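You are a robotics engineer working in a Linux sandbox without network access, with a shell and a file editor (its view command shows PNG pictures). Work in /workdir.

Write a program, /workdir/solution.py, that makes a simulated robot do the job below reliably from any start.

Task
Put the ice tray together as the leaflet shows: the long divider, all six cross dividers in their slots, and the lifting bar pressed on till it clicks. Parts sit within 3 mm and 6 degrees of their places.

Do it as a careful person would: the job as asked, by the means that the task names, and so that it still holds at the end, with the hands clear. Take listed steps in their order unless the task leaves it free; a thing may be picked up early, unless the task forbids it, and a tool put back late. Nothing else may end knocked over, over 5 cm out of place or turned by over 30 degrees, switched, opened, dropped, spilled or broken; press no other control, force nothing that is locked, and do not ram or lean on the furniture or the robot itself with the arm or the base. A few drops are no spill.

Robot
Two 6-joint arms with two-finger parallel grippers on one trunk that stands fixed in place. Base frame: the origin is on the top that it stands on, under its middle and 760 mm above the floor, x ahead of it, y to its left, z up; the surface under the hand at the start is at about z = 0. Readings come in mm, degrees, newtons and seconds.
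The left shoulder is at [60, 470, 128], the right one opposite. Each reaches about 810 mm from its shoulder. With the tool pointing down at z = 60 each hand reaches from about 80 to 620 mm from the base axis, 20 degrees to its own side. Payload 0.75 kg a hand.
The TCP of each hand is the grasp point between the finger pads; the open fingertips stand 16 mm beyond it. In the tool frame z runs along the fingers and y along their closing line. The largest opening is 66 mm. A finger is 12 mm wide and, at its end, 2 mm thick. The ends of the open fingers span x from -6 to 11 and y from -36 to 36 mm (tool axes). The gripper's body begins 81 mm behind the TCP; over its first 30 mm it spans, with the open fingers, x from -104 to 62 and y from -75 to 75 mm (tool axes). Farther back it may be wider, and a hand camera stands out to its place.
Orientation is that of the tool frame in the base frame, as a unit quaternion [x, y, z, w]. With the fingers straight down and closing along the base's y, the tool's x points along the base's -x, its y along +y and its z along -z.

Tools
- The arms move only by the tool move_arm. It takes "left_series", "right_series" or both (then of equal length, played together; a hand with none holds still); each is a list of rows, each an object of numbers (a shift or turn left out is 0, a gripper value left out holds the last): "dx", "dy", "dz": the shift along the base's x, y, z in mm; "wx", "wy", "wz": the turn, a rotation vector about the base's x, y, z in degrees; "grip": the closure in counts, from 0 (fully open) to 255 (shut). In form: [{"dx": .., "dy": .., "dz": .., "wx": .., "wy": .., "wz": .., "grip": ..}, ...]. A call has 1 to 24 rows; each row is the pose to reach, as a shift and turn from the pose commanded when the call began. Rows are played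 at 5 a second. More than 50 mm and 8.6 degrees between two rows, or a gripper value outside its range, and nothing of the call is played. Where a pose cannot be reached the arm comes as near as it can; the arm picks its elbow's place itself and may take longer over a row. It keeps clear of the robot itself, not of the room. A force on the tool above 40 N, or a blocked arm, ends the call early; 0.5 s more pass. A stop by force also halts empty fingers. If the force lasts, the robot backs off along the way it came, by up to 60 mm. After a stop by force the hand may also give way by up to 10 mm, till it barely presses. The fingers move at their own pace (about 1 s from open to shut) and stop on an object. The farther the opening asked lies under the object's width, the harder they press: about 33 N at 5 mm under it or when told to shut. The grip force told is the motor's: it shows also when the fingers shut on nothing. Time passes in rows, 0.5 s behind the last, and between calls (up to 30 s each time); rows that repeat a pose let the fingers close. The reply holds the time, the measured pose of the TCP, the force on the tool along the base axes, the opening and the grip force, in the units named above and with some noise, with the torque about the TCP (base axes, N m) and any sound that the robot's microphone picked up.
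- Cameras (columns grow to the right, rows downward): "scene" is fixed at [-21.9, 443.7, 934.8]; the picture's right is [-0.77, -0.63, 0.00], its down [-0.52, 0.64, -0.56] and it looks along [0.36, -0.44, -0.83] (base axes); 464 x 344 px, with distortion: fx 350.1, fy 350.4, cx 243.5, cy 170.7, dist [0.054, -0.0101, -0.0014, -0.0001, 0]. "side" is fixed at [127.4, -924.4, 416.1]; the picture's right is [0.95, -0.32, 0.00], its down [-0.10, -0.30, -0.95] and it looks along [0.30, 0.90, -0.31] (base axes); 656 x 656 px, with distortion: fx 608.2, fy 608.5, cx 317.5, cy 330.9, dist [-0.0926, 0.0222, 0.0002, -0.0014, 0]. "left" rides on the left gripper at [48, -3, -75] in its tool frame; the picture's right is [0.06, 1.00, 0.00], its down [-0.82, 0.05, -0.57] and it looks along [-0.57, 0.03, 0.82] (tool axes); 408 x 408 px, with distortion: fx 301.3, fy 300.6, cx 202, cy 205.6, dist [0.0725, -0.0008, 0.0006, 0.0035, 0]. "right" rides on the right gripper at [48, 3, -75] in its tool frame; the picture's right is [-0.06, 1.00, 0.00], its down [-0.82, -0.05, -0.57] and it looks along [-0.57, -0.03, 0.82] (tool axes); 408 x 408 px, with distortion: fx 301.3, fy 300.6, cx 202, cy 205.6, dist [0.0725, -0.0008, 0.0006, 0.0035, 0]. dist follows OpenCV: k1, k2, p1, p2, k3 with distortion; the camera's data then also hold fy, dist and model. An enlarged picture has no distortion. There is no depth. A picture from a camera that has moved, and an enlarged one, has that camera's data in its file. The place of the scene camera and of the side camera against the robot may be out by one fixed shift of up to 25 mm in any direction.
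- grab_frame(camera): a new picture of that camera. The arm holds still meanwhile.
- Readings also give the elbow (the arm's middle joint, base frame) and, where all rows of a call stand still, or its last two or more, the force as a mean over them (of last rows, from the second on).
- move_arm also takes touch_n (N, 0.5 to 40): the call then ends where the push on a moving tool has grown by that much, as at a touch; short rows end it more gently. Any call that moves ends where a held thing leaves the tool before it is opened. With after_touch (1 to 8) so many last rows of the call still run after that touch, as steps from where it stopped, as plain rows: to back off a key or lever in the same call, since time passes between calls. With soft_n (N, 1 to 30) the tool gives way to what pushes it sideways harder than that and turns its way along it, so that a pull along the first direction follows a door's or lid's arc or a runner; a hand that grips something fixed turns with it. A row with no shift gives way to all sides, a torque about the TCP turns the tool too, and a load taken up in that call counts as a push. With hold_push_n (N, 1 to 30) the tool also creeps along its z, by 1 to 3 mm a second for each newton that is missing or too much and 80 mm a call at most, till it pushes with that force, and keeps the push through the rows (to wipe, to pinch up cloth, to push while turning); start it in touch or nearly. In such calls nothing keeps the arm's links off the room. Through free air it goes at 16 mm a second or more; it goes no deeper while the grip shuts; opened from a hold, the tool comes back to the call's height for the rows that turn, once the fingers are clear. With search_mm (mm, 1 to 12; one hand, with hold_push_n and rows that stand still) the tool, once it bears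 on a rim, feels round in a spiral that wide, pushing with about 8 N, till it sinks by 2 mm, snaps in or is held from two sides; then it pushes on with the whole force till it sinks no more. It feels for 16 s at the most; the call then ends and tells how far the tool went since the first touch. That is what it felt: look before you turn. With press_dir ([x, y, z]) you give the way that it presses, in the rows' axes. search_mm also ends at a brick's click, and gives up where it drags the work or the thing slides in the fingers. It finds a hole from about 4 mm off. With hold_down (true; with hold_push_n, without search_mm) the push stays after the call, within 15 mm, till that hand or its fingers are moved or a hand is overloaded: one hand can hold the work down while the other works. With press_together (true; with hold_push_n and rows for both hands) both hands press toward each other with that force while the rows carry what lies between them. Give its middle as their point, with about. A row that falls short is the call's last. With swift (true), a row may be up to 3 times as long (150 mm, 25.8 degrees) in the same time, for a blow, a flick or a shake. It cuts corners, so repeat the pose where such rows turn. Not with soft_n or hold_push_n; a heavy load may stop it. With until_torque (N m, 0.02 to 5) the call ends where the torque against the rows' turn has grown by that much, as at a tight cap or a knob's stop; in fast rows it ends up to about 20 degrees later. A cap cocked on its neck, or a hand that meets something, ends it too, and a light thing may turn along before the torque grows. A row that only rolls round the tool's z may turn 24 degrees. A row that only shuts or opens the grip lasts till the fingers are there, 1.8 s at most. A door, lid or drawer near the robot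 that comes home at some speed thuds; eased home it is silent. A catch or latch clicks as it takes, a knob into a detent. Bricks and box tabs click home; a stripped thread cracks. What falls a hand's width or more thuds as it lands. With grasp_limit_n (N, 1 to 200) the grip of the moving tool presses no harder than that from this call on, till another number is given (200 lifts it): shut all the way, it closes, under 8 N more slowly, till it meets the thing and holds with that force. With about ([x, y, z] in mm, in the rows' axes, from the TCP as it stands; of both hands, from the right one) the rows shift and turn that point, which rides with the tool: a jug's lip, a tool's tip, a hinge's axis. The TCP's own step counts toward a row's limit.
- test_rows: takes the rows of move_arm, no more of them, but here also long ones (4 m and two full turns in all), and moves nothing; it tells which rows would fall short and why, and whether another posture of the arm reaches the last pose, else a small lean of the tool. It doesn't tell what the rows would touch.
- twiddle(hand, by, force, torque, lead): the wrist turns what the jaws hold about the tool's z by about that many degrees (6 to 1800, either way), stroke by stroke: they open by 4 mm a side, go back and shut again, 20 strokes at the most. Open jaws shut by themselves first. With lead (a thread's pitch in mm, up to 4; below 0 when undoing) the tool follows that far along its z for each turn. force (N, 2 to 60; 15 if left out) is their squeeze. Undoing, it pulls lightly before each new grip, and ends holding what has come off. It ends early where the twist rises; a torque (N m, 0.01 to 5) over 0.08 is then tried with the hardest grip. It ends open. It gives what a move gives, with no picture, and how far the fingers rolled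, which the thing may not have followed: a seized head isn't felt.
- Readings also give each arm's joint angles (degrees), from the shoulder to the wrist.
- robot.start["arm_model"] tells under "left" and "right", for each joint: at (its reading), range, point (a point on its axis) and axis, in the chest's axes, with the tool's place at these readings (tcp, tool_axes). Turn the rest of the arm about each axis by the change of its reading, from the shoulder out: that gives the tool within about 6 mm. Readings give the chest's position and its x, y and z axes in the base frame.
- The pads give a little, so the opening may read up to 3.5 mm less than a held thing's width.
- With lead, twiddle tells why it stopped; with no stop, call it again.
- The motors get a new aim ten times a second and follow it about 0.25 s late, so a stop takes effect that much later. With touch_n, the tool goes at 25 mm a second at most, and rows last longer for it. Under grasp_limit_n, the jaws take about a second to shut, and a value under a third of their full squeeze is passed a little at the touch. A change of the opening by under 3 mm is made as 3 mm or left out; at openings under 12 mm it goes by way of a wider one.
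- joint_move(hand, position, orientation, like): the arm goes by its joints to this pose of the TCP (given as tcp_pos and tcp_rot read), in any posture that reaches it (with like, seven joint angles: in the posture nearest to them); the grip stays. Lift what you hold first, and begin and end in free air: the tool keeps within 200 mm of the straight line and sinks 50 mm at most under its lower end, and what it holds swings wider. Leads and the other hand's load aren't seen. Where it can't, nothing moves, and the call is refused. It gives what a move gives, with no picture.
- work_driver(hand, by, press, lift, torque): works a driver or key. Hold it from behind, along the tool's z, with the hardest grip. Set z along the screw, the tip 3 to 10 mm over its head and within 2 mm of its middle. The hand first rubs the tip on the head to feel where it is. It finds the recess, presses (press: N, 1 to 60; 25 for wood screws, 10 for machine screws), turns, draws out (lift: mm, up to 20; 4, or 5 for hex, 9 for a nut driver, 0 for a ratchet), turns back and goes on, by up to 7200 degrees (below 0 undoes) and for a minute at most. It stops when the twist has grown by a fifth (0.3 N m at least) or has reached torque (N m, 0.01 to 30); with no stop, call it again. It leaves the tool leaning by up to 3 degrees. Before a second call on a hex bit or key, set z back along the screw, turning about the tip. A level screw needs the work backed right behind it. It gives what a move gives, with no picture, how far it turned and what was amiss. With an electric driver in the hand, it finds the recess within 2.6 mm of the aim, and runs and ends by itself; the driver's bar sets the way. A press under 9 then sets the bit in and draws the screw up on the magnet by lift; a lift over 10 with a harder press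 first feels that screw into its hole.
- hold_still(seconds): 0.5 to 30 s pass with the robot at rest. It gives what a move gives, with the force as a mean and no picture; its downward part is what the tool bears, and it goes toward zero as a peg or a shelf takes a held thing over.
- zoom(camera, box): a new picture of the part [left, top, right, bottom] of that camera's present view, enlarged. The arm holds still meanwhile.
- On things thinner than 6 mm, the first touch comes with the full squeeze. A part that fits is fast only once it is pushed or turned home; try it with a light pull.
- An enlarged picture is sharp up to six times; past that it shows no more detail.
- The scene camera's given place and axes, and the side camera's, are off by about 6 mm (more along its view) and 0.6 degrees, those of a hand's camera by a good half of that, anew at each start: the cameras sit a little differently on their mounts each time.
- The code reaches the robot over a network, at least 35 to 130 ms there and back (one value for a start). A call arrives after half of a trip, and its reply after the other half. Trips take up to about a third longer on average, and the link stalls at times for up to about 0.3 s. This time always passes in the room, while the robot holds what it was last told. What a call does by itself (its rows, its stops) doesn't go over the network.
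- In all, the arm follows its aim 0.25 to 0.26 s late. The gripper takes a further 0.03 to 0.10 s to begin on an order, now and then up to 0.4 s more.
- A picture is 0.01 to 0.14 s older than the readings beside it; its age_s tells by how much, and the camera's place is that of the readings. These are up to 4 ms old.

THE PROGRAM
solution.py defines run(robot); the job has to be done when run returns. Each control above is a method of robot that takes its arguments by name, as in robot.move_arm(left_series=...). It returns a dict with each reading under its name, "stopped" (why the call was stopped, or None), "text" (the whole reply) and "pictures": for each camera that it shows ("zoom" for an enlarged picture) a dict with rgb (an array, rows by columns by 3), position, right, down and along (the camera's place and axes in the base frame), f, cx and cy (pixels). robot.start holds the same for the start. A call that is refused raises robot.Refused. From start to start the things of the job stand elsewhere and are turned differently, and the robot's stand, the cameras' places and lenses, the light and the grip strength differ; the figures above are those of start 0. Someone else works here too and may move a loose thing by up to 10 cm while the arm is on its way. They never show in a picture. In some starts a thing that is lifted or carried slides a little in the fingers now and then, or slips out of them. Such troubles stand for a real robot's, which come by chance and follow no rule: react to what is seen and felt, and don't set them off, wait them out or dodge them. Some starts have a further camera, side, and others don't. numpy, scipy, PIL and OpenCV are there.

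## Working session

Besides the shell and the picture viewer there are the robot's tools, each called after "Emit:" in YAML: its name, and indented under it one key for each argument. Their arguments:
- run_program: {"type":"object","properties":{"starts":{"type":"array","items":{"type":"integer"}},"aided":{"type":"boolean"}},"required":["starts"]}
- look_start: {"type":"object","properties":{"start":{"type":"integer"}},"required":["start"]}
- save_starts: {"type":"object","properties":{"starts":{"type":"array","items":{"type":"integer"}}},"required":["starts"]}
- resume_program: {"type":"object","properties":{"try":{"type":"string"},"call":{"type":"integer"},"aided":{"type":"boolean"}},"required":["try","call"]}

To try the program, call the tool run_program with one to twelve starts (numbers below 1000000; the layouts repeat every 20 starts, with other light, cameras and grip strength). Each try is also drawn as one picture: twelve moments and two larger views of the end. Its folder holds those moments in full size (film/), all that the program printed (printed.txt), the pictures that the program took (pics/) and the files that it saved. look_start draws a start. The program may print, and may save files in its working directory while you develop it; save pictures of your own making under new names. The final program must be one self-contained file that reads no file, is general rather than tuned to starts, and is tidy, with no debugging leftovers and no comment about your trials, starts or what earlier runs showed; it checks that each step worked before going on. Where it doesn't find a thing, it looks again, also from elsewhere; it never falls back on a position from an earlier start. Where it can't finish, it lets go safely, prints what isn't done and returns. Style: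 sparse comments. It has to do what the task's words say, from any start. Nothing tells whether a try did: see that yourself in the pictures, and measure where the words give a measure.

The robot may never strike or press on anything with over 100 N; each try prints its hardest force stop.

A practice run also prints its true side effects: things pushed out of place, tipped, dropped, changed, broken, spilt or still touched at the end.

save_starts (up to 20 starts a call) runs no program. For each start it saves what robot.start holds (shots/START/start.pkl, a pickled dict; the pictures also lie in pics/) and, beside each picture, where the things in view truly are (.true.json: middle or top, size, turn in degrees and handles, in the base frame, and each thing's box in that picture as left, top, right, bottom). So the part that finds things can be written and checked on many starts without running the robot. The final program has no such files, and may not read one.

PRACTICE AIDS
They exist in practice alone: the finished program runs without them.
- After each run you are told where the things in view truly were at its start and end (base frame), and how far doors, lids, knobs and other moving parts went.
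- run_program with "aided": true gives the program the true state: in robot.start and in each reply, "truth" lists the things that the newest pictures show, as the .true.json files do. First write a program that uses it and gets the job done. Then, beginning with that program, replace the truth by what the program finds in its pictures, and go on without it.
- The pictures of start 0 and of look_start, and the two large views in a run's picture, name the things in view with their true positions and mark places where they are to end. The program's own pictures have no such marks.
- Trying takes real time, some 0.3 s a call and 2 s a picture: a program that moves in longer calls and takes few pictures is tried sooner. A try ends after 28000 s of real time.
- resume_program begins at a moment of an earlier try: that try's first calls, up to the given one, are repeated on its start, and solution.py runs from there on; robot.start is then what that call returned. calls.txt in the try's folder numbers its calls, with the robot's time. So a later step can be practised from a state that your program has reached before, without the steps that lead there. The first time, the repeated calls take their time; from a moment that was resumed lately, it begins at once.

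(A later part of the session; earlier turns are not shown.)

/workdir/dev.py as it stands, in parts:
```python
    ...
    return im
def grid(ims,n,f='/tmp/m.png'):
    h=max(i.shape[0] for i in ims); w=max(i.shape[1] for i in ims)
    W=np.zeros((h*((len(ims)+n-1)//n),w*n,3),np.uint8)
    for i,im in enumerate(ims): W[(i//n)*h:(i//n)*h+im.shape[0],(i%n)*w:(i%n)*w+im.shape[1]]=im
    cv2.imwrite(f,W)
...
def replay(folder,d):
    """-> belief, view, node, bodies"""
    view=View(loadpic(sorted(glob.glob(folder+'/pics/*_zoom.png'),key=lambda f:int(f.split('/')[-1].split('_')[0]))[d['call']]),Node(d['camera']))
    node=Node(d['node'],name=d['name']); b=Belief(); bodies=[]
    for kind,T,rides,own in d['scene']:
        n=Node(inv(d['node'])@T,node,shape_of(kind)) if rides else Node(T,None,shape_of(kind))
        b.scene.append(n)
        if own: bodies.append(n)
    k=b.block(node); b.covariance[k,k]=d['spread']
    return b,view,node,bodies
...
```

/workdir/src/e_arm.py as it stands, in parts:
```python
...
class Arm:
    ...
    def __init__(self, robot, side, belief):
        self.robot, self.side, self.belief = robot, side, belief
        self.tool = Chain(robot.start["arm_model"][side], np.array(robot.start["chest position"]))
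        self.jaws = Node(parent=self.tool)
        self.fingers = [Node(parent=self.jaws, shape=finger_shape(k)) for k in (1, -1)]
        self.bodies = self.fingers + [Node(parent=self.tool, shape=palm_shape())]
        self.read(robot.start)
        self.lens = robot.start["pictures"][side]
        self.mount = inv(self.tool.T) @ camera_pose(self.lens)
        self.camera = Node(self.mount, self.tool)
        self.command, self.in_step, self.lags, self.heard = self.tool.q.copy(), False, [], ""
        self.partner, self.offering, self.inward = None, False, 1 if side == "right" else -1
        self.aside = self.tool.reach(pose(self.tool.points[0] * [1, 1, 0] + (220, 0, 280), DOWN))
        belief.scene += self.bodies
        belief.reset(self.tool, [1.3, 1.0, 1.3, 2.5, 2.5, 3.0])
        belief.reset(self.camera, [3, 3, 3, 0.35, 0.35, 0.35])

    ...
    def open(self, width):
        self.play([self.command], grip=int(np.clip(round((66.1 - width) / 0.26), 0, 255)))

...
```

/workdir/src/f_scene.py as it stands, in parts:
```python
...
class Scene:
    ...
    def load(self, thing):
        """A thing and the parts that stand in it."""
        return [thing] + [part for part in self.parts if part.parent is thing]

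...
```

Emit:
run_program:
  starts: [180,183,186,187,190,191,193,195,197,199]

```text
start 180: the program ran to its end; ended at 653 s after 465 calls; force stops 0; side effects: none; picture: runs/048_start180/film.png
truly, at the start (base frame, mm): ice tray middle [314.0, 22.0, 18.0], turned -86.0 degrees; long divider middle [334.0, -292.0, 31.0], turned -92.0 degrees; cross divider middle [308.0, 405.0, 34.0], turned 0.0 degrees; cross divider middle [308.0, 367.0, 34.0], turned 0.0 degrees; cross divider middle [308.0, 329.0, 34.0], turned 0.0 degrees; cross divider middle [308.0, 291.0, 34.0], turned 0.0 degrees; cross divider middle [308.0, 253.0, 34.0], turned 0.0 degrees; cross divider middle [308.0, 215.0, 34.0], turned 0.0 degrees; lifting bar middle [274.0, -290.0, 34.0], turned -92.0 degrees; divider rack middle [308.0, 310.0, 11.0], turned -90.0 degrees; coffee mill crank middle [650.0, 36.0, 237.0], turned to 0.0 degrees (shut 0.0, open 360.0); nutcracker middle [527.0, 462.0, 29.0], turned -90.0 degrees; nutcracker lever middle [667.0, 462.0, 200.0], turned to 100.0 degrees (shut 0.0, open 100.0); crisper box middle [475.0, 606.0, 86.0], turned -90.0 degrees; drying board middle [304.0, -291.0, 11.0], turned -92.0 degrees; ice tray leaflet middle [647.0, -317.0, 133.0], turned -90.0 degrees
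truly, at the end (base frame, mm): ice tray middle [310.0, 15.0, 18.0], turned -87.0 degrees; long divider middle [310.0, 15.0, 25.0], turned -87.0 degrees; cross divider middle [305.0, 100.0, 28.0], turned 3.0 degrees; cross divider middle [307.0, 66.0, 28.0], turned 3.0 degrees; cross divider middle [309.0, 32.0, 28.0], turned -177.0 degrees; cross divider middle [311.0, -2.0, 28.0], turned 3.0 degrees; cross divider middle [313.0, -36.0, 28.0], turned -177.0 degrees; cross divider middle [315.0, -70.0, 28.0], turned -177.0 degrees; lifting bar middle [310.0, 15.0, 50.0], turned -87.0 degrees; drying board middle [304.0, -291.0, 11.0], turned -92.0 degrees; divider rack middle [308.0, 307.0, 11.0], turned -90.0 degrees; folded white t-shirt middle [271.0, -320.0, -174.0], turned -89.0 degrees
truly, parts that move: coffee mill crank turns from 0 (shut) to 360 (open) degrees: 0 at the start, 0 to 0 on the way, 0 at the end; nutcracker lever turns from 0 (shut) to 100 (open) degrees: 100 at the start, 100 to 100 on the way, 100 at the end
Trying again: the part slipped out of the left hand.
The ice tray is assembled.

start 183: the program ran to its end; ended at 701 s after 488 calls; force stops 1, the hardest at 52 N; side effects: none; picture: runs/048_start183/film.png
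truly, at the start (base frame, mm): ice tray middle [341.0, -41.0, 18.0], turned 3.0 degrees; long divider middle [333.0, -313.0, 31.0], turned -88.0 degrees; cross divider middle [306.0, 335.0, 34.0], turned 2.0 degrees; cross divider middle [307.0, 297.0, 34.0], turned 2.0 degrees; cross divider middle [309.0, 259.0, 34.0], turned 2.0 degrees; cross divider middle [310.0, 222.0, 34.0], turned 2.0 degrees; cross divider middle [311.0, 184.0, 34.0], turned 2.0 degrees; cross divider middle [312.0, 146.0, 34.0], turned 2.0 degrees; lifting bar middle [231.0, -361.0, 12.0], turned 92.0 degrees; divider rack middle [309.0, 240.0, 11.0], turned -88.0 degrees; coffee mill crank middle [650.0, -14.0, 237.0], turned to 0.0 degrees (shut 0.0, open 360.0); drying board middle [303.0, -314.0, 11.0], turned -88.0 degrees; ice tray leaflet middle [646.0, -271.0, 133.0], turned -85.0 degrees; nutcracker middle [527.0, 412.0, 29.0], turned -90.0 degrees; nutcracker lever middle [667.0, 412.0, 200.0], turned to 100.0 degrees (shut 0.0, open 100.0)
truly, at the end (base frame, mm): ice tray middle [342.0, -36.0, 18.0], turned 4.0 degrees; long divider middle [342.0, -36.0, 25.0], turned -176.0 degrees; cross divider middle [427.0, -30.0, 28.0], turned 94.0 degrees; cross divider middle [393.0, -32.0, 28.0], turned 94.0 degrees; cross divider middle [359.0, -35.0, 28.0], turned -86.0 degrees; cross divider middle [325.0, -37.0, 28.0], turned -86.0 degrees; cross divider middle [291.0, -39.0, 28.0], turned -86.0 degrees; cross divider middle [257.0, -42.0, 28.0], turned -86.0 degrees; lifting bar middle [342.0, -37.0, 50.0], turned -176.0 degrees; drying board middle [303.0, -314.0, 11.0], turned -88.0 degrees; divider rack middle [309.0, 238.0, 11.0], turned -88.0 degrees; ice tray leaflet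 middle [646.0, -271.0, 133.0], turned -85.0 degrees; folded blue t-shirt middle [266.0, -376.0, -195.0], turned -91.0 degrees
truly, parts that move: coffee mill crank turns from 0 (shut) to 360 (open) degrees: 0 at the start, 0 to 0 on the way, 0 at the end; nutcracker lever turns from 0 (shut) to 100 (open) degrees: 100 at the start, 100 to 100 on the way, 100 at the end
Trying again: the right arm was stopped in row 1 (right hand): the force on the tool passed its limit at 52 N (the readings are from after the stop); the commanded pose is now the measured one.
The ice tray is assembled.

start 186: the program ran to its end; ended at 630 s after 446 calls; force stops 0; side effects: none; picture: runs/048_start186/film.png
truly, at the start (base frame, mm): ice tray middle [342.0, 77.0, 18.0], turned 161.0 degrees; long divider middle [338.0, -260.0, 31.0], turned -90.0 degrees; cross divider middle [308.0, 405.0, 34.0], turned 0.0 degrees; cross divider middle [308.0, 367.0, 34.0], turned 0.0 degrees; cross divider middle [308.0, 329.0, 34.0], turned 0.0 degrees; cross divider middle [308.0, 291.0, 34.0], turned 0.0 degrees; cross divider middle [308.0, 253.0, 34.0], turned 0.0 degrees; cross divider middle [308.0, 215.0, 34.0], turned 0.0 degrees; lifting bar middle [278.0, -260.0, 34.0], turned -90.0 degrees; drying board middle [308.0, -260.0, 11.0], turned -90.0 degrees; crisper box middle [475.0, 606.0, 86.0], turned -90.0 degrees; nutcracker lever middle [667.0, 462.0, 200.0], turned to 100.0 degrees (shut 0.0, open 100.0); divider rack middle [308.0, 310.0, 11.0], turned -90.0 degrees; nutcracker middle [527.0, 462.0, 29.0], turned -90.0 degrees; ice tray leaflet middle [656.0, -203.0, 133.0], turned -87.0 degrees
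truly, at the end (base frame, mm): ice tray middle [346.0, 79.0, 18.0], turned 161.0 degrees; long divider middle [346.0, 78.0, 25.0], turned -19.0 degrees; cross divider middle [265.0, 107.0, 28.0], turned 71.0 degrees; cross divider middle [298.0, 95.0, 28.0], turned 71.0 degrees; cross divider middle [330.0, 84.0, 28.0], turned 71.0 degrees; cross divider middle [362.0, 73.0, 28.0], turned 71.0 degrees; cross divider middle [394.0, 62.0, 28.0], turned -109.0 degrees; cross divider middle [426.0, 51.0, 28.0], turned -109.0 degrees; lifting bar middle [346.0, 78.0, 50.0], turned -19.0 degrees; divider rack middle [308.0, 307.0, 11.0], turned -90.0 degrees; drying board middle [308.0, -260.0, 11.0], turned -90.0 degrees; ice tray leaflet middle [656.0, -203.0, 133.0], turned -87.0 degrees; coffee mill crank middle [650.0, 36.0, 237.0], turned to 0.0 degrees (shut 0.0, open 360.0); crisper box middle [475.0, 606.0, 86.0], turned -90.0 degrees; nutcracker middle [527.0, 462.0, 29.0], turned -90.0 degrees; nutcracker lever middle [667.0, 462.0, 200.0], turned to 100.0 degrees (shut 0.0, open 100.0)
truly, parts that move: nutcracker lever turns from 0 (shut) to 100 (open) degrees: 100 at the start, 100 to 100 on the way, 100 at the end; coffee mill crank turns from 0 (shut) to 360 (open) degrees: 0 at the start, 0 to 0 on the way, 0 at the end
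The ice tray is assembled.

start 187: the program ran to its end; ended at 5140 s after 1495 calls; force stops 0; side effects: none; picture: runs/048_start187/film.png
truly, at the start (base frame, mm): ice tray middle [341.0, -30.0, 18.0], turned -37.0 degrees; long divider middle [330.0, -294.0, 31.0], turned -90.0 degrees; cross divider middle [283.0, 320.0, 34.0], turned 4.0 degrees; cross divider middle [286.0, 282.0, 34.0], turned 4.0 degrees; cross divider middle [289.0, 244.0, 34.0], turned 4.0 degrees; cross divider middle [292.0, 206.0, 34.0], turned 4.0 degrees; cross divider middle [295.0, 169.0, 34.0], turned 4.0 degrees; cross divider middle [298.0, 131.0, 34.0], turned 4.0 degrees; lifting bar middle [270.0, -294.0, 34.0], turned -90.0 degrees; divider rack middle [290.0, 225.0, 11.0], turned -86.0 degrees; drying board middle [300.0, -294.0, 11.0], turned -90.0 degrees; coffee mill crank middle [650.0, -14.0, 237.0], turned to 0.0 degrees (shut 0.0, open 360.0); nutcracker middle [527.0, 412.0, 29.0], turned -90.0 degrees; nutcracker lever middle [667.0, 412.0, 200.0], turned to 100.0 degrees (shut 0.0, open 100.0); crisper box middle [475.0, 556.0, 86.0], turned -90.0 degrees; ice tray leaflet middle [634.0, -319.0, 133.0], turned -82.0 degrees
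truly, at the end (base frame, mm): ice tray middle [247.0, -21.0, 18.0], turned 12.0 degrees; long divider middle [247.0, -21.0, 25.0], turned -168.0 degrees; cross divider middle [330.0, -3.0, 28.0], turned 102.0 degrees; cross divider middle [297.0, -10.0, 28.0], turned 102.0 degrees; cross divider middle [263.0, -17.0, 28.0], turned -78.0 degrees; cross divider middle [230.0, -25.0, 28.0], turned -78.0 degrees; cross divider middle [197.0, -32.0, 28.0], turned -78.0 degrees; cross divider middle [164.0, -39.0, 28.0], turned -78.0 degrees; lifting bar middle [247.0, -22.0, 50.0], turned -168.0 degrees; drying board middle [300.0, -294.0, 11.0], turned -90.0 degrees; divider rack middle [297.0, 217.0, 11.0], turned -86.0 degrees
truly, parts that move: coffee mill crank turns from 0 (shut) to 360 (open) degrees: 0 at the start, 0 to 0 on the way, 0 at the end; nutcracker lever turns from 0 (shut) to 100 (open) degrees: 100 at the start, 100 to 100 on the way, 100 at the end
Trying again: the left hand did not get the grip it meant.
Trying again: the left hand met something.
Trying again: the left hand met something.
Trying again: the long divider is out of reach.
Trying again: the long divider is out of reach.
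Trying again: the long divider is out of reach.
Trying again: the left hand met something.
Trying again: the long divider is out of reach.
Trying again: the long divider is out of reach.
Could not assemble the tray: the long divider is out of reach.
Not done: long divider, cross divider 1.

start 190: the program ran to its end; ended at 767 s after 515 calls; force stops 0; side effects: none; picture: runs/048_start190/film.png
truly, at the start (base frame, mm): ice tray middle [350.0, -46.0, 18.0], turned -25.0 degrees; long divider middle [333.0, -359.0, 31.0], turned -90.0 degrees; cross divider middle [296.0, 336.0, 34.0], turned 1.0 degrees; cross divider middle [297.0, 298.0, 34.0], turned 1.0 degrees; cross divider middle [297.0, 260.0, 34.0], turned 1.0 degrees; cross divider middle [298.0, 222.0, 34.0], turned 1.0 degrees; cross divider middle [299.0, 184.0, 34.0], turned 1.0 degrees; cross divider middle [299.0, 146.0, 34.0], turned 1.0 degrees; lifting bar middle [306.0, -348.0, 22.0], turned -89.0 degrees; divider rack middle [298.0, 241.0, 11.0], turned -89.0 degrees; coffee mill crank middle [650.0, -14.0, 237.0], turned to 0.0 degrees (shut 0.0, open 360.0); drying board middle [302.0, -359.0, 11.0], turned -90.0 degrees; nutcracker middle [527.0, 412.0, 29.0], turned -90.0 degrees; nutcracker lever middle [667.0, 412.0, 200.0], turned to 100.0 degrees (shut 0.0, open 100.0); ice tray leaflet middle [619.0, -335.0, 133.0], turned -95.0 degrees; crisper box middle [475.0, 556.0, 86.0], turned -90.0 degrees
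truly, at the end (base frame, mm): ice tray middle [346.0, -47.0, 18.0], turned -26.0 degrees; long divider middle [346.0, -47.0, 25.0], turned -26.0 degrees; cross divider middle [270.0, -10.0, 28.0], turned 64.0 degrees; cross divider middle [300.0, -25.0, 28.0], turned 64.0 degrees; cross divider middle [331.0, -40.0, 28.0], turned -116.0 degrees; cross divider middle [362.0, -54.0, 28.0], turned -116.0 degrees; cross divider middle [392.0, -69.0, 28.0], turned -116.0 degrees; cross divider middle [423.0, -84.0, 28.0], turned -116.0 degrees; lifting bar middle [346.0, -48.0, 50.0], turned -26.0 degrees; divider rack middle [298.0, 237.0, 11.0], turned -89.0 degrees; drying board middle [303.0, -359.0, 11.0], turned -90.0 degrees; ice tray leaflet middle [619.0, -335.0, 133.0], turned -95.0 degrees; coffee mill crank middle [650.0, -14.0, 237.0], turned to 0.0 degrees (shut 0.0, open 360.0); folded white t-shirt middle [271.0, -370.0, -174.0], turned -89.0 degrees
truly, parts that move: coffee mill crank turns from 0 (shut) to 360 (open) degrees: 0 at the start, 0 to 0 on the way, 0 at the end; nutcracker lever turns from 0 (shut) to 100 (open) degrees: 100 at the start, 100 to 100 on the way, 100 at the end
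Trying again: the tray is not where it was.
The ice tray is assembled.

start 191: the program ran to its end; ended at 677 s after 476 calls; force stops 0; side effects: none; picture: runs/048_start191/film.png
truly, at the start (base frame, mm): ice tray middle [327.0, 19.0, 18.0], turned -23.0 degrees; long divider middle [328.0, -332.0, 31.0], turned -90.0 degrees; cross divider middle [293.0, 351.0, 34.0], turned 2.0 degrees; cross divider middle [295.0, 313.0, 34.0], turned 2.0 degrees; cross divider middle [296.0, 275.0, 34.0], turned 2.0 degrees; cross divider middle [297.0, 237.0, 34.0], turned 2.0 degrees; cross divider middle [298.0, 199.0, 34.0], turned 2.0 degrees; cross divider middle [299.0, 161.0, 34.0], turned 2.0 degrees; lifting bar middle [282.0, -388.0, 28.0], turned -95.0 degrees; coffee mill crank middle [650.0, -14.0, 237.0], turned to 0.0 degrees (shut 0.0, open 360.0); divider rack middle [296.0, 256.0, 11.0], turned -88.0 degrees; drying board middle [298.0, -332.0, 11.0], turned -90.0 degrees; nutcracker lever middle [667.0, 412.0, 200.0], turned to 100.0 degrees (shut 0.0, open 100.0); crisper box middle [475.0, 556.0, 86.0], turned -90.0 degrees; ice tray leaflet middle [648.0, -358.0, 133.0], turned -91.0 degrees; nutcracker middle [527.0, 412.0, 29.0], turned -90.0 degrees
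truly, at the end (base frame, mm): ice tray middle [331.0, 18.0, 18.0], turned -23.0 degrees; long divider middle [331.0, 18.0, 25.0], turned -23.0 degrees; cross divider middle [252.0, 51.0, 28.0], turned 67.0 degrees; cross divider middle [283.0, 38.0, 28.0], turned 67.0 degrees; cross divider middle [315.0, 25.0, 28.0], turned 67.0 degrees; cross divider middle [346.0, 12.0, 28.0], turned -113.0 degrees; cross divider middle [377.0, -1.0, 28.0], turned -113.0 degrees; cross divider middle [409.0, -15.0, 28.0], turned -113.0 degrees; lifting bar middle [331.0, 18.0, 50.0], turned -23.0 degrees; divider rack middle [296.0, 253.0, 11.0], turned -88.0 degrees; drying board middle [296.0, -332.0, 11.0], turned -90.0 degrees; coffee mill crank middle [650.0, -14.0, 237.0], turned to 0.0 degrees (shut 0.0, open 360.0); ice tray leaflet middle [648.0, -358.0, 133.0], turned -91.0 degrees; crisper box middle [475.0, 556.0, 86.0], turned -90.0 degrees; nutcracker middle [527.0, 412.0, 29.0], turned -90.0 degrees; nutcracker lever middle [667.0, 412.0, 200.0], turned to 100.0 degrees (shut 0.0, open 100.0)
truly, parts that move: coffee mill crank turns from 0 (shut) to 360 (open) degrees: 0 at the start, 0 to 0 on the way, 0 at the end; nutcracker lever turns from 0 (shut) to 100 (open) degrees: 100 at the start, 100 to 100 on the way, 100 at the end
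The ice tray is assembled.

start 193: the program ran to its end; ended at 662 s after 481 calls; force stops 0; side effects: none; picture: runs/048_start193/film.png
truly, at the start (base frame, mm): ice tray middle [333.0, -20.0, 18.0], turned -11.0 degrees; long divider middle [338.0, -310.0, 31.0], turned -90.0 degrees; cross divider middle [308.0, 345.0, 34.0], turned 2.0 degrees; cross divider middle [309.0, 307.0, 34.0], turned 2.0 degrees; cross divider middle [310.0, 269.0, 34.0], turned 2.0 degrees; cross divider middle [311.0, 231.0, 34.0], turned 2.0 degrees; cross divider middle [312.0, 193.0, 34.0], turned 2.0 degrees; cross divider middle [313.0, 155.0, 34.0], turned 2.0 degrees; lifting bar middle [377.0, -364.0, 13.0], turned 90.0 degrees; divider rack middle [310.0, 250.0, 11.0], turned -88.0 degrees; drying board middle [308.0, -310.0, 11.0], turned -90.0 degrees; coffee mill crank middle [650.0, -14.0, 237.0], turned to 0.0 degrees (shut 0.0, open 360.0); nutcracker lever middle [667.0, 412.0, 200.0], turned to 100.0 degrees (shut 0.0, open 100.0); crisper box middle [475.0, 556.0, 86.0], turned -90.0 degrees; nutcracker middle [527.0, 412.0, 29.0], turned -90.0 degrees
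truly, at the end (base frame, mm): ice tray middle [343.0, -20.0, 18.0], turned -11.0 degrees; long divider middle [343.0, -20.0, 25.0], turned 169.0 degrees; cross divider middle [426.0, -37.0, 28.0], turned 79.0 degrees; cross divider middle [393.0, -30.0, 28.0], turned 79.0 degrees; cross divider middle [360.0, -23.0, 28.0], turned -101.0 degrees; cross divider middle [326.0, -17.0, 28.0], turned -101.0 degrees; cross divider middle [293.0, -10.0, 28.0], turned -101.0 degrees; cross divider middle [259.0, -3.0, 28.0], turned -101.0 degrees; lifting bar middle [343.0, -20.0, 50.0], turned 169.0 degrees; divider rack middle [310.0, 249.0, 11.0], turned -88.0 degrees; drying board middle [308.0, -310.0, 11.0], turned -90.0 degrees
truly, parts that move: coffee mill crank turns from 0 (shut) to 360 (open) degrees: 0 at the start, 0 to 0 on the way, 0 at the end; nutcracker lever turns from 0 (shut) to 100 (open) degrees: 100 at the start, 100 to 100 on the way, 100 at the end
The ice tray is assembled.

start 195: the program ran to its end; ended at 646 s after 440 calls; force stops 0; side effects: none; picture: runs/048_start195/film.png
truly, at the start (base frame, mm): ice tray middle [333.0, -2.0, 18.0], turned -25.0 degrees; long divider middle [335.0, -314.0, 31.0], turned -91.0 degrees; cross divider middle [306.0, 340.0, 34.0], turned 3.0 degrees; cross divider middle [309.0, 302.0, 34.0], turned 3.0 degrees; cross divider middle [311.0, 264.0, 34.0], turned 3.0 degrees; cross divider middle [313.0, 226.0, 34.0], turned 3.0 degrees; cross divider middle [315.0, 188.0, 34.0], turned 3.0 degrees; cross divider middle [317.0, 150.0, 34.0], turned 3.0 degrees; lifting bar middle [275.0, -314.0, 34.0], turned -91.0 degrees; divider rack middle [312.0, 245.0,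 11.0], turned -87.0 degrees; coffee mill crank middle [650.0, -14.0, 237.0], turned to 0.0 degrees (shut 0.0, open 360.0); drying board middle [305.0, -314.0, 11.0], turned -91.0 degrees; ice tray leaflet middle [621.0, -332.0, 133.0], turned -79.0 degrees; nutcracker lever middle [667.0, 412.0, 200.0], turned to 100.0 degrees (shut 0.0, open 100.0)
truly, at the end (base frame, mm): ice tray middle [344.0, 1.0, 18.0], turned -23.0 degrees; long divider middle [344.0, 1.0, 25.0], turned -23.0 degrees; cross divider middle [266.0, 35.0, 28.0], turned 67.0 degrees; cross divider middle [297.0, 21.0, 28.0], turned 67.0 degrees; cross divider middle [328.0, 8.0, 28.0], turned -113.0 degrees; cross divider middle [360.0, -5.0, 28.0], turned -113.0 degrees; cross divider middle [391.0, -19.0, 28.0], turned -113.0 degrees; cross divider middle [422.0, -32.0, 28.0], turned -113.0 degrees; lifting bar middle [344.0, 1.0, 50.0], turned -23.0 degrees; divider rack middle [312.0, 242.0, 11.0], turned -87.0 degrees; drying board middle [303.0, -314.0, 11.0], turned -91.0 degrees; ice tray leaflet middle [621.0, -332.0, 133.0], turned -79.0 degrees; coffee mill crank middle [650.0, -14.0, 237.0], turned to 0.0 degrees (shut 0.0, open 360.0); nutcracker middle [527.0, 412.0, 29.0], turned -90.0 degrees; crisper box middle [475.0, 556.0, 86.0], turned -90.0 degrees; nutcracker lever middle [667.0, 412.0, 200.0], turned to 100.0 degrees (shut 0.0, open 100.0)
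truly, parts that move: coffee mill crank turns from 0 (shut) to 360 (open) degrees: 0 at the start, 0 to 0 on the way, 0 at the end; nutcracker lever turns from 0 (shut) to 100 (open) degrees: 100 at the start, 100 to 100 on the way, 100 at the end
The ice tray is assembled.

start 197: the program ran to its end; ended at 633 s after 427 calls; force stops 0; side effects: none; picture: runs/048_start197/film.png
truly, at the start (base frame, mm): ice tray middle [341.0, -11.0, 18.0], turned 87.0 degrees; long divider middle [329.0, -310.0, 31.0], turned -88.0 degrees; cross divider middle [308.0, 355.0, 34.0], turned 0.0 degrees; cross divider middle [308.0, 317.0, 34.0], turned 0.0 degrees; cross divider middle [308.0, 279.0, 34.0], turned 0.0 degrees; cross divider middle [308.0, 241.0, 34.0], turned 0.0 degrees; cross divider middle [308.0, 203.0, 34.0], turned 0.0 degrees; cross divider middle [308.0, 165.0, 34.0], turned 0.0 degrees; lifting bar middle [269.0, -312.0, 34.0], turned -88.0 degrees; divider rack middle [308.0, 260.0, 11.0], turned -90.0 degrees; nutcracker lever middle [667.0, 412.0, 200.0], turned to 100.0 degrees (shut 0.0, open 100.0); nutcracker middle [527.0, 412.0, 29.0], turned -90.0 degrees; crisper box middle [475.0, 556.0, 86.0], turned -90.0 degrees; coffee mill crank middle [650.0, -14.0, 237.0], turned to 0.0 degrees (shut 0.0, open 360.0); drying board middle [299.0, -311.0, 11.0], turned -88.0 degrees; ice tray leaflet middle [624.0, -281.0, 133.0], turned -98.0 degrees
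truly, at the end (base frame, mm): ice tray middle [342.0, -13.0, 18.0], turned 86.0 degrees; long divider middle [341.0, -13.0, 25.0], turned -94.0 degrees; cross divider middle [347.0, 72.0, 28.0], turned 176.0 degrees; cross divider middle [345.0, 38.0, 28.0], turned 176.0 degrees; cross divider middle [343.0, 4.0, 28.0], turned 176.0 degrees; cross divider middle [341.0, -30.0, 28.0], turned -4.0 degrees; cross divider middle [339.0, -64.0, 28.0], turned -4.0 degrees; cross divider middle [337.0, -98.0, 28.0], turned -4.0 degrees; lifting bar middle [340.0, -13.0, 50.0], turned -94.0 degrees; divider rack middle [308.0, 262.0, 11.0], turned -90.0 degrees; drying board middle [297.0, -311.0, 11.0], turned -89.0 degrees
truly, parts that move: nutcracker lever turns from 0 (shut) to 100 (open) degrees: 100 at the start, 100 to 100 on the way, 100 at the end; coffee mill crank turns from 0 (shut) to 360 (open) degrees: 0 at the start, 0 to 0 on the way, 0 at the end
The ice tray is assembled.

start 199: the program ran to its end; ended at 670 s after 485 calls; force stops 0; side effects: none; picture: runs/048_start199/film.png
truly, at the start (base frame, mm): ice tray middle [291.0, -47.0, 18.0], turned 17.0 degrees; long divider middle [288.0, -310.0, 31.0], turned -90.0 degrees; cross divider middle [236.0, 325.0, 34.0], turned 7.0 degrees; cross divider middle [241.0, 287.0, 34.0], turned 7.0 degrees; cross divider middle [245.0, 249.0, 34.0], turned 7.0 degrees; cross divider middle [250.0, 212.0, 34.0], turned 7.0 degrees; cross divider middle [254.0, 174.0, 34.0], turned 7.0 degrees; cross divider middle [259.0, 136.0, 34.0], turned 7.0 degrees; lifting bar middle [188.0, -371.0, 12.0], turned -90.0 degrees; divider rack middle [247.0, 231.0, 11.0], turned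 -83.0 degrees; coffee mill crank middle [600.0, -14.0, 237.0], turned to 0.0 degrees (shut 0.0, open 360.0); drying board middle [258.0, -310.0, 11.0], turned -90.0 degrees; nutcracker lever middle [617.0, 412.0, 200.0], turned to 100.0 degrees (shut 0.0, open 100.0); ice tray leaflet middle [583.0, -310.0, 133.0], turned -82.0 degrees; nutcracker middle [477.0, 412.0, 29.0], turned -90.0 degrees; crisper box middle [493.0, 573.0, 86.0], turned -90.0 degrees
truly, at the end (base frame, mm): ice tray middle [292.0, -44.0, 18.0], turned 17.0 degrees; long divider middle [291.0, -43.0, 25.0], turned -163.0 degrees; cross divider middle [373.0, -19.0, 28.0], turned 107.0 degrees; cross divider middle [340.0, -29.0, 28.0], turned 107.0 degrees; cross divider middle [308.0, -39.0, 28.0], turned 107.0 degrees; cross divider middle [275.0, -48.0, 28.0], turned -73.0 degrees; cross divider middle [242.0, -58.0, 28.0], turned -73.0 degrees; cross divider middle [210.0, -68.0, 28.0], turned -73.0 degrees; lifting bar middle [292.0, -43.0, 50.0], turned -163.0 degrees; drying board middle [258.0, -310.0, 11.0], turned -90.0 degrees; divider rack middle [247.0, 234.0, 11.0], turned -83.0 degrees; ice tray leaflet middle [583.0, -310.0, 133.0], turned -82.0 degrees
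truly, parts that move: coffee mill crank turns from 0 (shut) to 360 (open) degrees: 0 at the start, 0 to 0 on the way, 0 at the end; nutcracker lever turns from 0 (shut) to 100 (open) degrees: 100 at the start, 100 to 100 on the way, 100 at the end
Trying again: the cross divider 4 caught on its way in.
The ice tray is assembled.
```

```bash
cd /workdir && python3 - <<'E'
for r in ('048_start187','048_start183'):
    L=[l.split() for l in open(f'runs/{r}/calls.txt')]
    s=''.join({'zoom':'z','move_arm':'m','joint_move':'J'}[l[3]] for l in L)
    for k in range(0,min(len(s),700),100): print(r,k,L[k][1],s[k:k+100])
E
ls runs/048_start187/pics | grep png | sed 's/_zoom.png//' | tr '\n' ' ' | cut -c1-1400; grep -n -i -v -E "^[0-9]+ [0-9.]+ s (zoom|move_arm|joint_move)$" runs/048_start183/calls.txt | head
```

```text
048_start187 0 0.9 JzJzmmzmmzmmzmmzmzmmzmzmmmmmmzzmzzmmmmmmmmzmzmmzmzmzmmmmmmmzmmmmzzzmmmmmzzmmzzmzzmmmzzmmmmmmzmzmmzmm
048_start187 100 163.5 mmmmmzmmmmzzzmmmzzmmmzzmmzzmzzmmmzzmmzmzmzmmmmmmmmmzmmzzzmzzmmzzmzzmmmzzmmzmmzmzmmmmmmmmzmmzzzmzzmmz
048_start187 200 301.4 zmzzmmmzzmmzmzmzmmmmmmmzmmmzzzmmmzzmmzzmzzmmmzzmmzmzmzmmmmmmmzmmmmmmzzzmzzmmzzmzzmmmzzmmzmzmzmmmmmmm
048_start187 300 445.6 mmzmmzzzmmmmmzzmmmmmzzmmmmmzzmmzzmzzmmmzzmmzzzzmmzmzmmzmmzmmmzmzmmmmmmmzmmzzzmzzmzzmzzmzzmmmmmmmmzzz
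048_start187 400 626.3 mmzzzmmzmmzmmzmzmmzmmzmmzmmzmmzmmzmmzmmzmzmmzmmzmmzmmzmmzmmzmmzmmzmzmmzmmzmzmmzmmzmmzmmzmmzmmzmzmmzm
048_start187 500 1059.2 mzmmzmmzmzmmzmmzmzmmzmmmzmzmzmmmmmmmmmzmmzmmzmzmmzmmzmmzmmzmmzmmzmmzmzmmzmmzmmzmzmmzmmzmmzmmzmmzmmzm
048_start187 600 1404.2 mzmmzmzmmzmmzmmzmmzmmzmmzmzmmzmmmzmzmmmmzmmzmmzmzmmzmmzmmzmmzmmzmmzmmzmmzmzmmzmmzmmzmmzmmzmmzmmzmmzm
048_start183 0 0.9 JzJzmmzmmzmmzmmzmzmmzmzmmmzzmmmmmzzmzzmmmmmmmmzmzmmzmmmmmzmzmmmmmmmzmmmmzzzmzzmmzzmzzmmmzzmmmmmmzmzm
048_start183 100 147.8 zmmmmmmmzmmmmzzzmzzmmzzmmzzmzzmmmzzmmzmzmzmmmmmmmzmmzzzmmzzmzzmmzzmzzmmmzzmmzmzmzmmmmmmmzmmmzzzmmzzm
048_start183 200 276.1 mzzmzzmmmzzmmzmzmzmmmmmmmzmmzzzmzzmmzzmzzmmmzzmmzmzmzmmmmmmmzmmzzzmmmmmzzmmmmzzmmzzmzzmmmzzmmzmzmzmm
048_start183 300 402.8 mmmmmzmmzzzmmmmmzzmmzzmzzmmmzzmmzzzzmmzmzmmzmmzmmmzmzmmmmmmJmzmmzmmzmzmmzmmmmzmzmzmmmmmmmzmzmmzmzmmm
048_start183 400 572.6 mmzmmmmmmmmmmzmmmmmzzzmmmmzzmmmmmzzmzzmzzmzzmmmmmmmmzzmmzzzzzmmmmmzzmmmmzzmmmmmmmmzmzmmm
000_left.png 000_right.png 000_scene.png 000_side.png 002 004 008 012 016 019 023 027 030 039 040 043 044 055 058 062 064 067 076 082 083 084 091 092 097 098 1000 1004 1007 100 1010 1013 1016 1019 101 1022 1024 1027 1030 1033 1036 1040 1043 1045 1048 1051 1054 1057 1060 1063 1066 106 1070 1072 1075 1078 107 1081 1084 1087 1090 1093 1096 1099 1101 1104 1108 1111 1114 1117 1120 1122 1125 1128 1131 1134 1136 1139 1142 1144 1147 1151 1154 1157 1159 1162 1165 1168 116 1171 1174 1177 1180 1182 1185 1188 118 1191 1193 1196 1200 1203 1206 1209 1212 1215 1218 121 1220 1223 1226 1229 1232 1235 1239 1243 1246 1252 1258 1261 1264 1266 1269 1272 1275 1278 1281 1284 1287 1290 1293 1296 1299 1302 1306 1309 130 1312 1315 1318 1321 1323 1326 1329 1332 1335 1338 1341 1344 1348 1350 1353 1356 1359 1362 1365 1368 136 1370 1373 1376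 1379 137 1382 1385 1388 138 1391 1394 1397 1400 1403 1406 1409 1412 1414 1417 1420 1423 1426 1429 1432 1435 1438 143 1440 1443 1447 144 1450 1453 1456 1458 1461 1464 1467 1470 1473 1476 1478 1481 1484 1487 148 1490 1493 1496 1499 149 1503 1505 1508 1511 1514 1517 1520 1523 1525 1528 1531 1533 1536 1539 153 1542 1545 1548 154 1551 1553 1556 1560 1563 1566 1568 156 1571 1574 1576 1579 157 162 163 166 168 171 181 185 186 187 189 190 194 195 197 198 202 203 207 210 212 222 225 226 227 230 231 234 235 237 238 243 244 247 249 251 260 264 265 266 271 272 275 276 278 279 284 28
```

View /workdir/runs/048_start187/film.png

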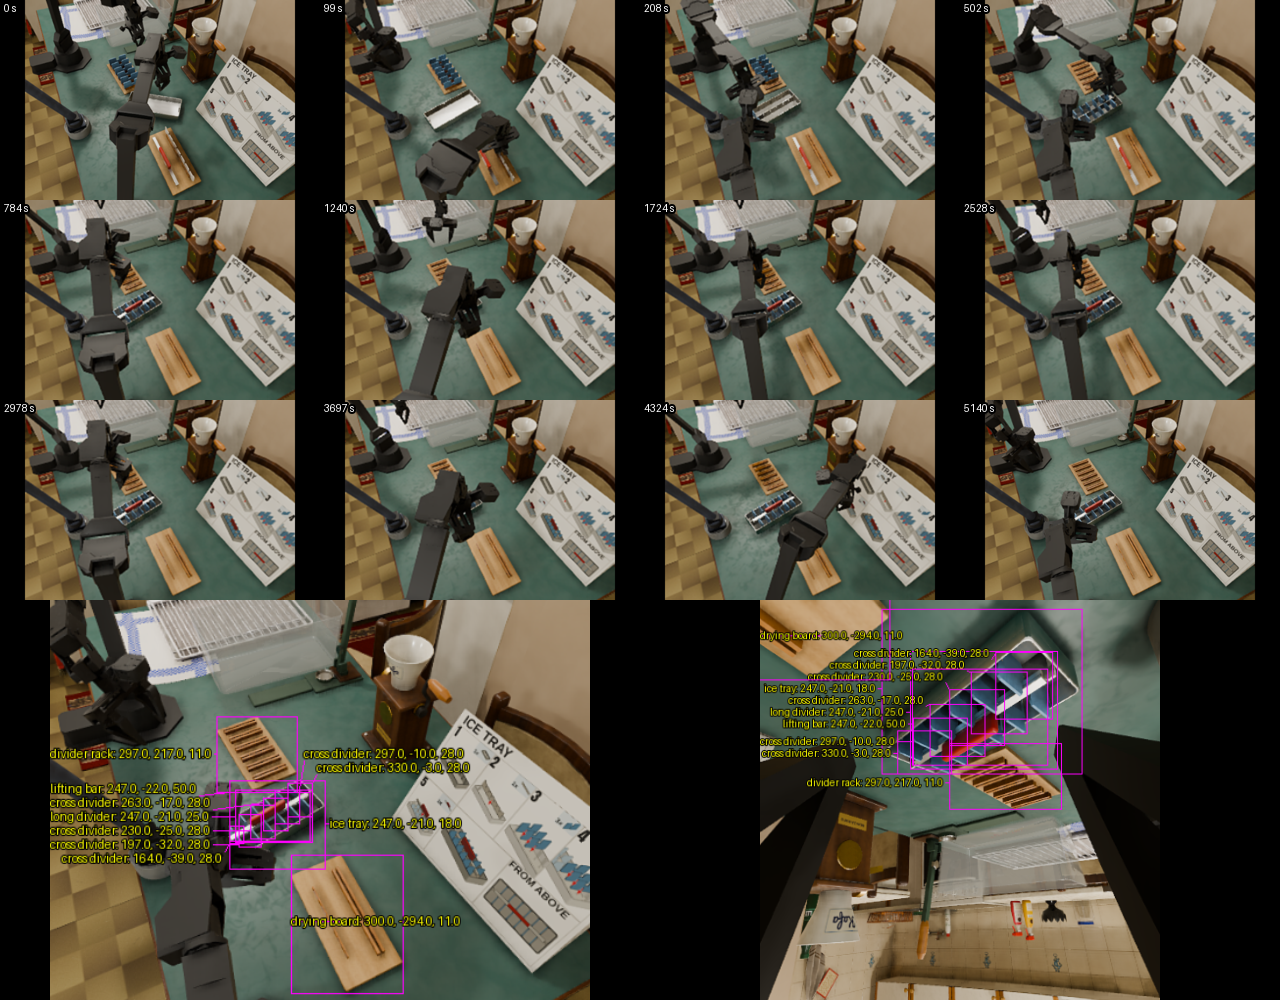

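```bash
cd /workdir && python3 - <<'E'
import cv2,glob,numpy as np,json,os
d='/workdir/runs/048_start187'
L=[l.split() for l in open(d+'/calls.txt')]
zs=[int(l[0]) for l in L if l[3]=='zoom']
fs=sorted(glob.glob(d+'/pics/*_zoom.png'),key=lambda f:int(os.path.basename(f).split('_')[0]))
print(len(zs),len(fs))
m=dict(zip(zs,fs))
ims=[]
for c in [c for c in zs if 398<=c<=405]:
    f=m[c]; im=cv2.imread(f); print(c,f,im.shape); im=cv2.resize(im,(520,520)); j=json.load(open(f[:-4]+'.json'))
    cv2.putText(im,str(c)+' '+str(np.round(j['position']).astype(int).tolist()),(4,16),0,0.5,(0,255,255),1); ims.append(im)
while len(ims)%3: ims.append(np.zeros_like(ims[0]))
cv2.imwrite('/tmp/m.png',np.vstack([np.hstack(ims[k:k+3]) for k in range(0,len(ims),3)]))
E
```

```text
525 525
398 /workdir/runs/048_start187/pics/445_zoom.png (408, 408, 3)
399 /workdir/runs/048_start187/pics/446_zoom.png (408, 408, 3)
400 /workdir/runs/048_start187/pics/447_zoom.png (408, 408, 3)
403 /workdir/runs/048_start187/pics/451_zoom.png (408, 408, 3)
404 /workdir/runs/048_start187/pics/452_zoom.png (408, 408, 3)
405 /workdir/runs/048_start187/pics/453_zoom.png (408, 408, 3)
```

View /tmp/m.png

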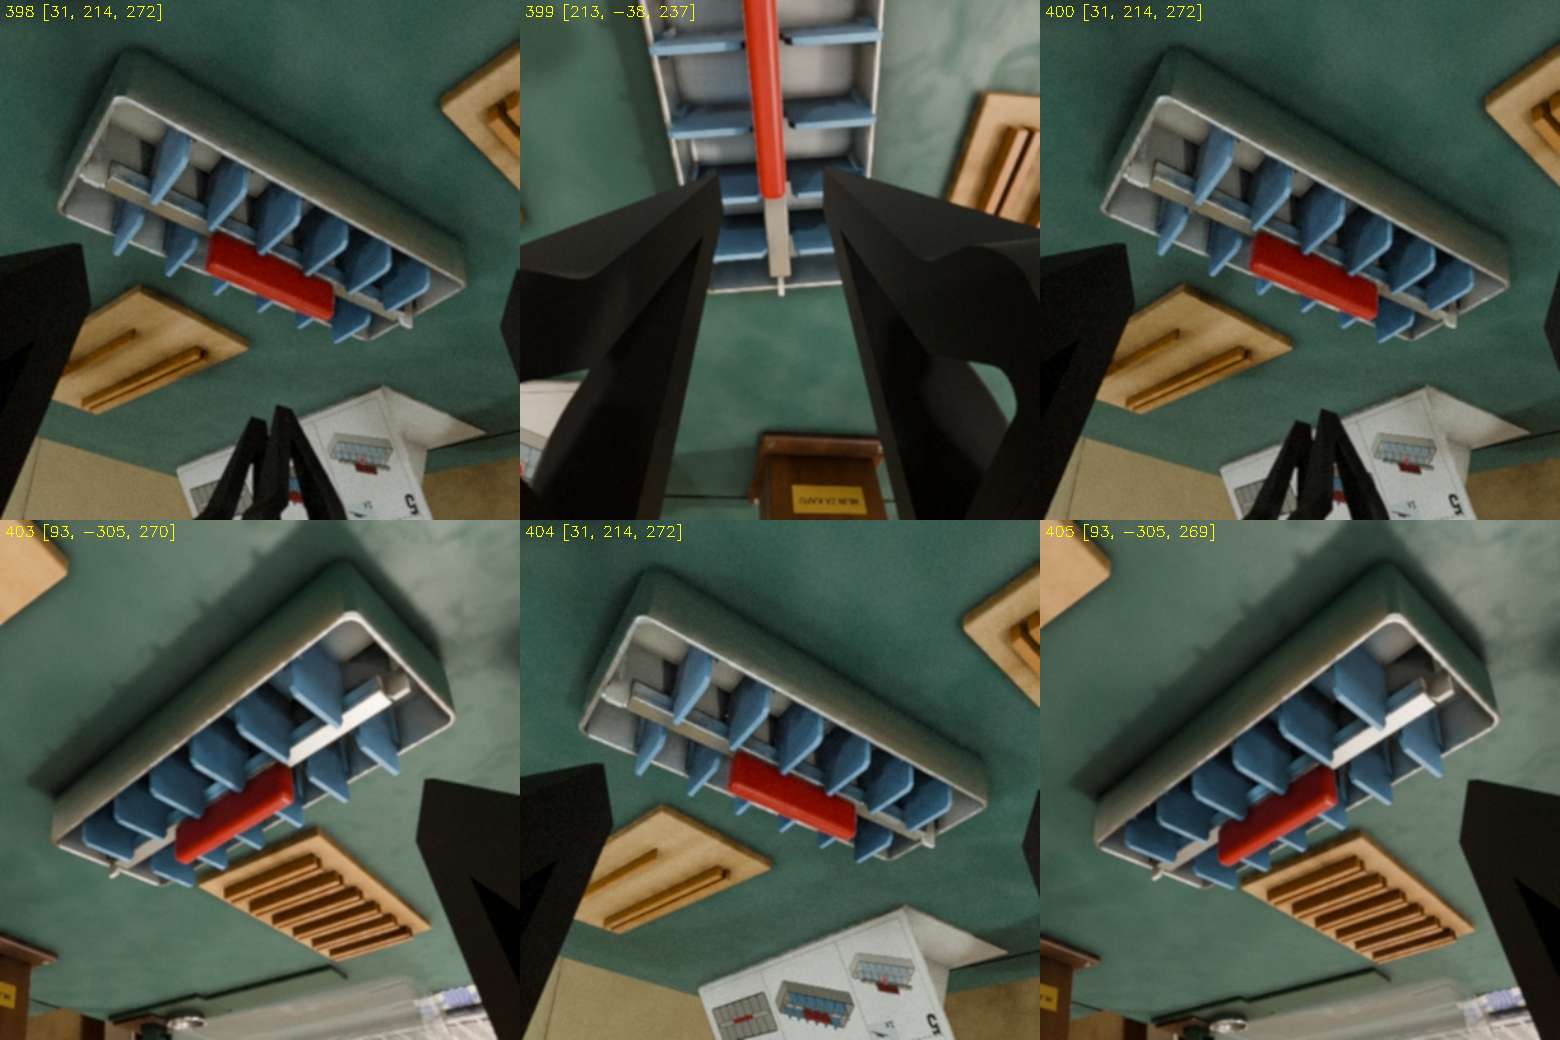

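```bash
cd /workdir && cat src/z_debug.py
```

```text
# ---------------------------------------------------------------- DEBUG
import time, pickle, traceback
np.set_printoptions(precision=1, suppress=True, linewidth=200)
_log = open("log.txt", "w")
_state = {"n": 0, "call": 0, "clock": 0, "truth": {}, "job": None}


def log(*a, quiet=False):
    quiet or print(f"[{_state['call']:3d} {_state['clock']:5.1f}]", *a, file=_log, flush=True)


def draw(view, bodies, scene):
    im = (255 * (view.rgb[..., ::-1] / 255.) ** 0.7).astype(np.uint8)
    k = 2
    im = cv2.resize(im, None, fx=k, fy=k, interpolation=cv2.INTER_CUBIC)
    for b in bodies:
        s = Sight(view, b, scene, 700)
        if len(s.P) < 1:
            continue
        uv, _ = s.pixels()
        for p, o in zip(uv, s.borne_out() > 0.5):
            cv2.circle(im, tuple(((p + .5) * k - .5).round().astype(int)), 1, (0, 255, 0) if o else (255, 0, 255), -1)
    return im


_match = Belief.match
_dump = []
_vinit = View.__init__


def vinit(self, *a):
    _vinit(self, *a)
    self.call = _state["zoom"] = _state.get("zoom", -1) + 1


View.__init__ = vinit
for _n in ("tray", "long", "cross", "bar", "rack", "board", "finger", "palm"):
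    def _wrap(f, n):
        def g(*a):
            shape = f(*a)
            shape.kind = (n, a)
            return shape
        return g
    globals()[_n + "_shape"] = _wrap(globals()[_n + "_shape"], _n)


def match(self, views, node, bodies, *a, **o):
    t = time.process_time()
    view = views[0]
    q, T, fit = _match(self, views, node, bodies, *a, **o)
    _state["n"] += 1
    scene = self.scene + [b for b in bodies if b not in self.scene]
    _dump.append(dict(n=_state["n"], call=view.call, camera=view.camera.world(), views=[(v.call, v.camera.world()) for v in views], node=node.world(), name=node.name, o={k: v for k, v in o.items() if k != "scene"}, q=q,
                      found=node.world() @ inv(node.T) @ T, spread=self.spread(node, view.camera),
                      scene=[(b.shape.kind, b.world(), b.rides_on(node), b in bodies) for b in scene]))
    sig = np.sqrt(np.diag(self.spread(node, view.camera)))
    job = _state["job"]
    cam = "L" if view.camera is job.left.camera else "R" if view.camera is job.right.camera else "F"
    log(f"m{_state['n']:03d} {cam} {node.name or 'jaws':8.8s} {'W' if 'slack' in o else ''}q={q:.2f} d={untwist(inv(node.T) @ T)} s={sig} t={time.process_time() - t:.1f}")
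    if PICS:
        old, node.T = node.T, T
        im = np.hstack([draw(v, bodies, self.scene + [b for b in bodies if b not in self.scene]) for v in views])
        node.T = old
        cv2.putText(im, f"m{_state['n']:03d} {cam} {node.name} {q:.2f}", (5, 25), 0, 0.8, (0, 255, 255), 2)
        cv2.imwrite(f"m{_state['n']:03d}.jpg", im, [cv2.IMWRITE_JPEG_QUALITY, 88])
    return q, T, fit


Belief.match = match


class Spy:
    def __init__(self, robot):
        self._r, self.start, self.Refused = robot, robot.start, robot.Refused

    def __getattr__(self, name):
        f = getattr(self._r, name)

        def call(**k):
            drop = _state.pop("drop", None) if name == "move_arm" else None
            if drop is not None:
                (key, rows), = k.items()
                rows = rows[:max(1, int(round(drop * len(rows))))]
                rows = rows[:16] + [dict(rows[:16][-1], grip=g) for g in (255, 255, 190, 190, 190, 255, 255, 255)]
                if _state["wide"]:
                    rows = [dict(r, grip=140) if r.get("grip") == 190 else r for r in rows]
                r = dict(f(**{key: rows}), stopped="injected drop left the tool")
                log("INJECT drop at", np.array(r[key[:-7] + "_tcp_pos"]))
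            else:
                r = f(**k)
            _state["call"] += 1
            _state["clock"] = r.get("clock", _state["clock"])
            for side in ("left", "right"):
                if name != "zoom" and norm(r[side + "_contact_force"]) > 17:
                    log("FORCE", side, np.array(r[side + "_contact_force"]), np.array(r[side + "_tcp_pos"]))
            if r.get("stopped"):
                log("STOPPED", name, r["stopped"])
            for line in r.get("text", "").split("\n"):
                if any(w in line.lower() for w in ("sound", "click", "thud", "heard")):
                    log("SOUND", line[:200])
            return r
        return call


_init = Job.__init__


def init(self, robot):
    _state["job"] = self
    _init(self, robot)


Job.__init__ = init


def traced(cls, name):
    f = getattr(cls, name)

    def g(self, *a, **k):
        log(">", name, *[getattr(x, "name", None) or getattr(x, "side", "") for x in a])
        return f(self, *a, **k)
    setattr(cls, name, g)


for _n in TRACE:
    if hasattr(Job, _n):
        traced(Job, _n)
_insert, _pick = Job.insert, Job.pick


def insert(self, part):
    if _state["plan"].get(part.name, [None])[0] == "drop":
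        self.watch_from(self.holder(part).partner)
        _state["drop"], _state["wide"] = _state["plan"].pop(part.name)[1], part is self.bar
    if _state["plan"].get(part.name, [None])[0] == "tray":
        shove(self.tray, _state["plan"].pop(part.name)[1])
    return _insert(self, part)


def shove(thing, move):
    log("INJECT shove", thing.name, move)
    thing.T = thing.T @ flat(*move) if INJECT == "alias" else pose((move[0], move[1], 0)) @ thing.T @ flat(0, 0, move[2])


def pick(self, part):
    if _state["plan"].get(part.name, [None])[0] == "source":
        shove(part.parent or part, _state["plan"].pop(part.name)[1])
    return _pick(self, part)


Job.insert, Job.pick = insert, pick
_lift, _draw = Job.lift, Job.draw_out


def lift(self, part):
    _state["lifting"] = True
    try:
        return _lift(self, part)
    finally:
        _state["lifting"] = False


def draw_out(self, part):
    _draw(self, part)
    if _state.get("lifting") and _state["plan"].get(part.name, [None])[0] == "lift":
        _state["drop"], _state["wide"] = _state["plan"].pop(part.name)[1], part is self.bar


Job.lift, Job.draw_out = lift, draw_out
if INJECT == "top":
    _press = Job.press
    Job.press = lambda self, arm: None if self.held(arm) else _press(self, arm)
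if INJECT == "cross":
    def assemble(self):
        self.persist(self.prepare)
        rng = np.random.default_rng(int(self.tray.T[0, 3] * 100))
        n = 0
        while n < 50:
            arm = self.arms[rng.integers(2)]
            point = np.array([rng.uniform(130, 430), arm.inward * rng.uniform(-150, 250), 10])
            far = rng.random() < 0.4
            place = arm.viewpoint(point, 420, rng.uniform(-70, 70), 20, 20) if far else arm.viewpoint(point, 290, rng.uniform(0, 360), 36, 24)
            q = arm.tool.reach(place)
            if np.all(back(place, 40)[:2, 3] < WORK_AREA[:, 1]) and arm.has_room(place) and abs(q[5]) < 135 and q[2] < 140:
                n += 1
                log("visit", arm.side, place[:3, 3], "other at", arm.partner.tool.T[:3, 3])
                self.persist(lambda: arm.go(place))
    Job.assemble = assemble
_run = run


def run(robot):
    rng = np.random.default_rng(int(np.asarray(robot.start["pictures"]["scene"]["rgb"]).sum()))
    names = ["long divider", f"cross divider {rng.integers(1, 4)}", f"cross divider {rng.integers(4, 7)}", "lifting bar"]
    _state["plan"] = {}
    if INJECT == "drop":
        _state["plan"] = {n: ("drop", rng.uniform(0.1, 1)) for n in names}
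    if INJECT == "lift":
        names = [["long divider", "lifting bar"][rng.integers(2)]] + [f"cross divider {k + 1}" for k in rng.permutation(6)[:3]]
        _state["plan"] = {n: ("lift", rng.uniform(0.3, 1)) for n in names}
    if INJECT == "shove":
        for n in names:
            a, r = rng.uniform(0, 6.28), rng.uniform(15, 100)
            _state["plan"][n] = (rng.choice(["tray", "source"]), np.array([r * np.cos(a), r * np.sin(a), rng.uniform(-15, 15)]))
    if INJECT == "alias":
        for n in names:
            where = rng.choice(["tray", "source"])
            _state["plan"][n] = (where, np.array([rng.choice([-2, -1, 1, 2]) * 36 + rng.normal(0, 4), rng.uniform(-40, 40), rng.uniform(-8, 8)]))
    log("plan", _state["plan"])
    try:
        _run(Spy(robot))
    except Exception:
        log(traceback.format_exc())
        print(traceback.format_exc()[-600:])
    job = _state["job"]
    for n in (job.tray, job.rack, job.board):
        log(n.name, n.world()[:3, 3], round(heading(n.world()[:3, 0]), 1))
    for a in (job.left, job.right):
        log(a.side, "offsets", a.tool.offsets)
    log("cpu", time.process_time())
    pickle.dump(_dump, open("dump.pkl", "wb"))
```

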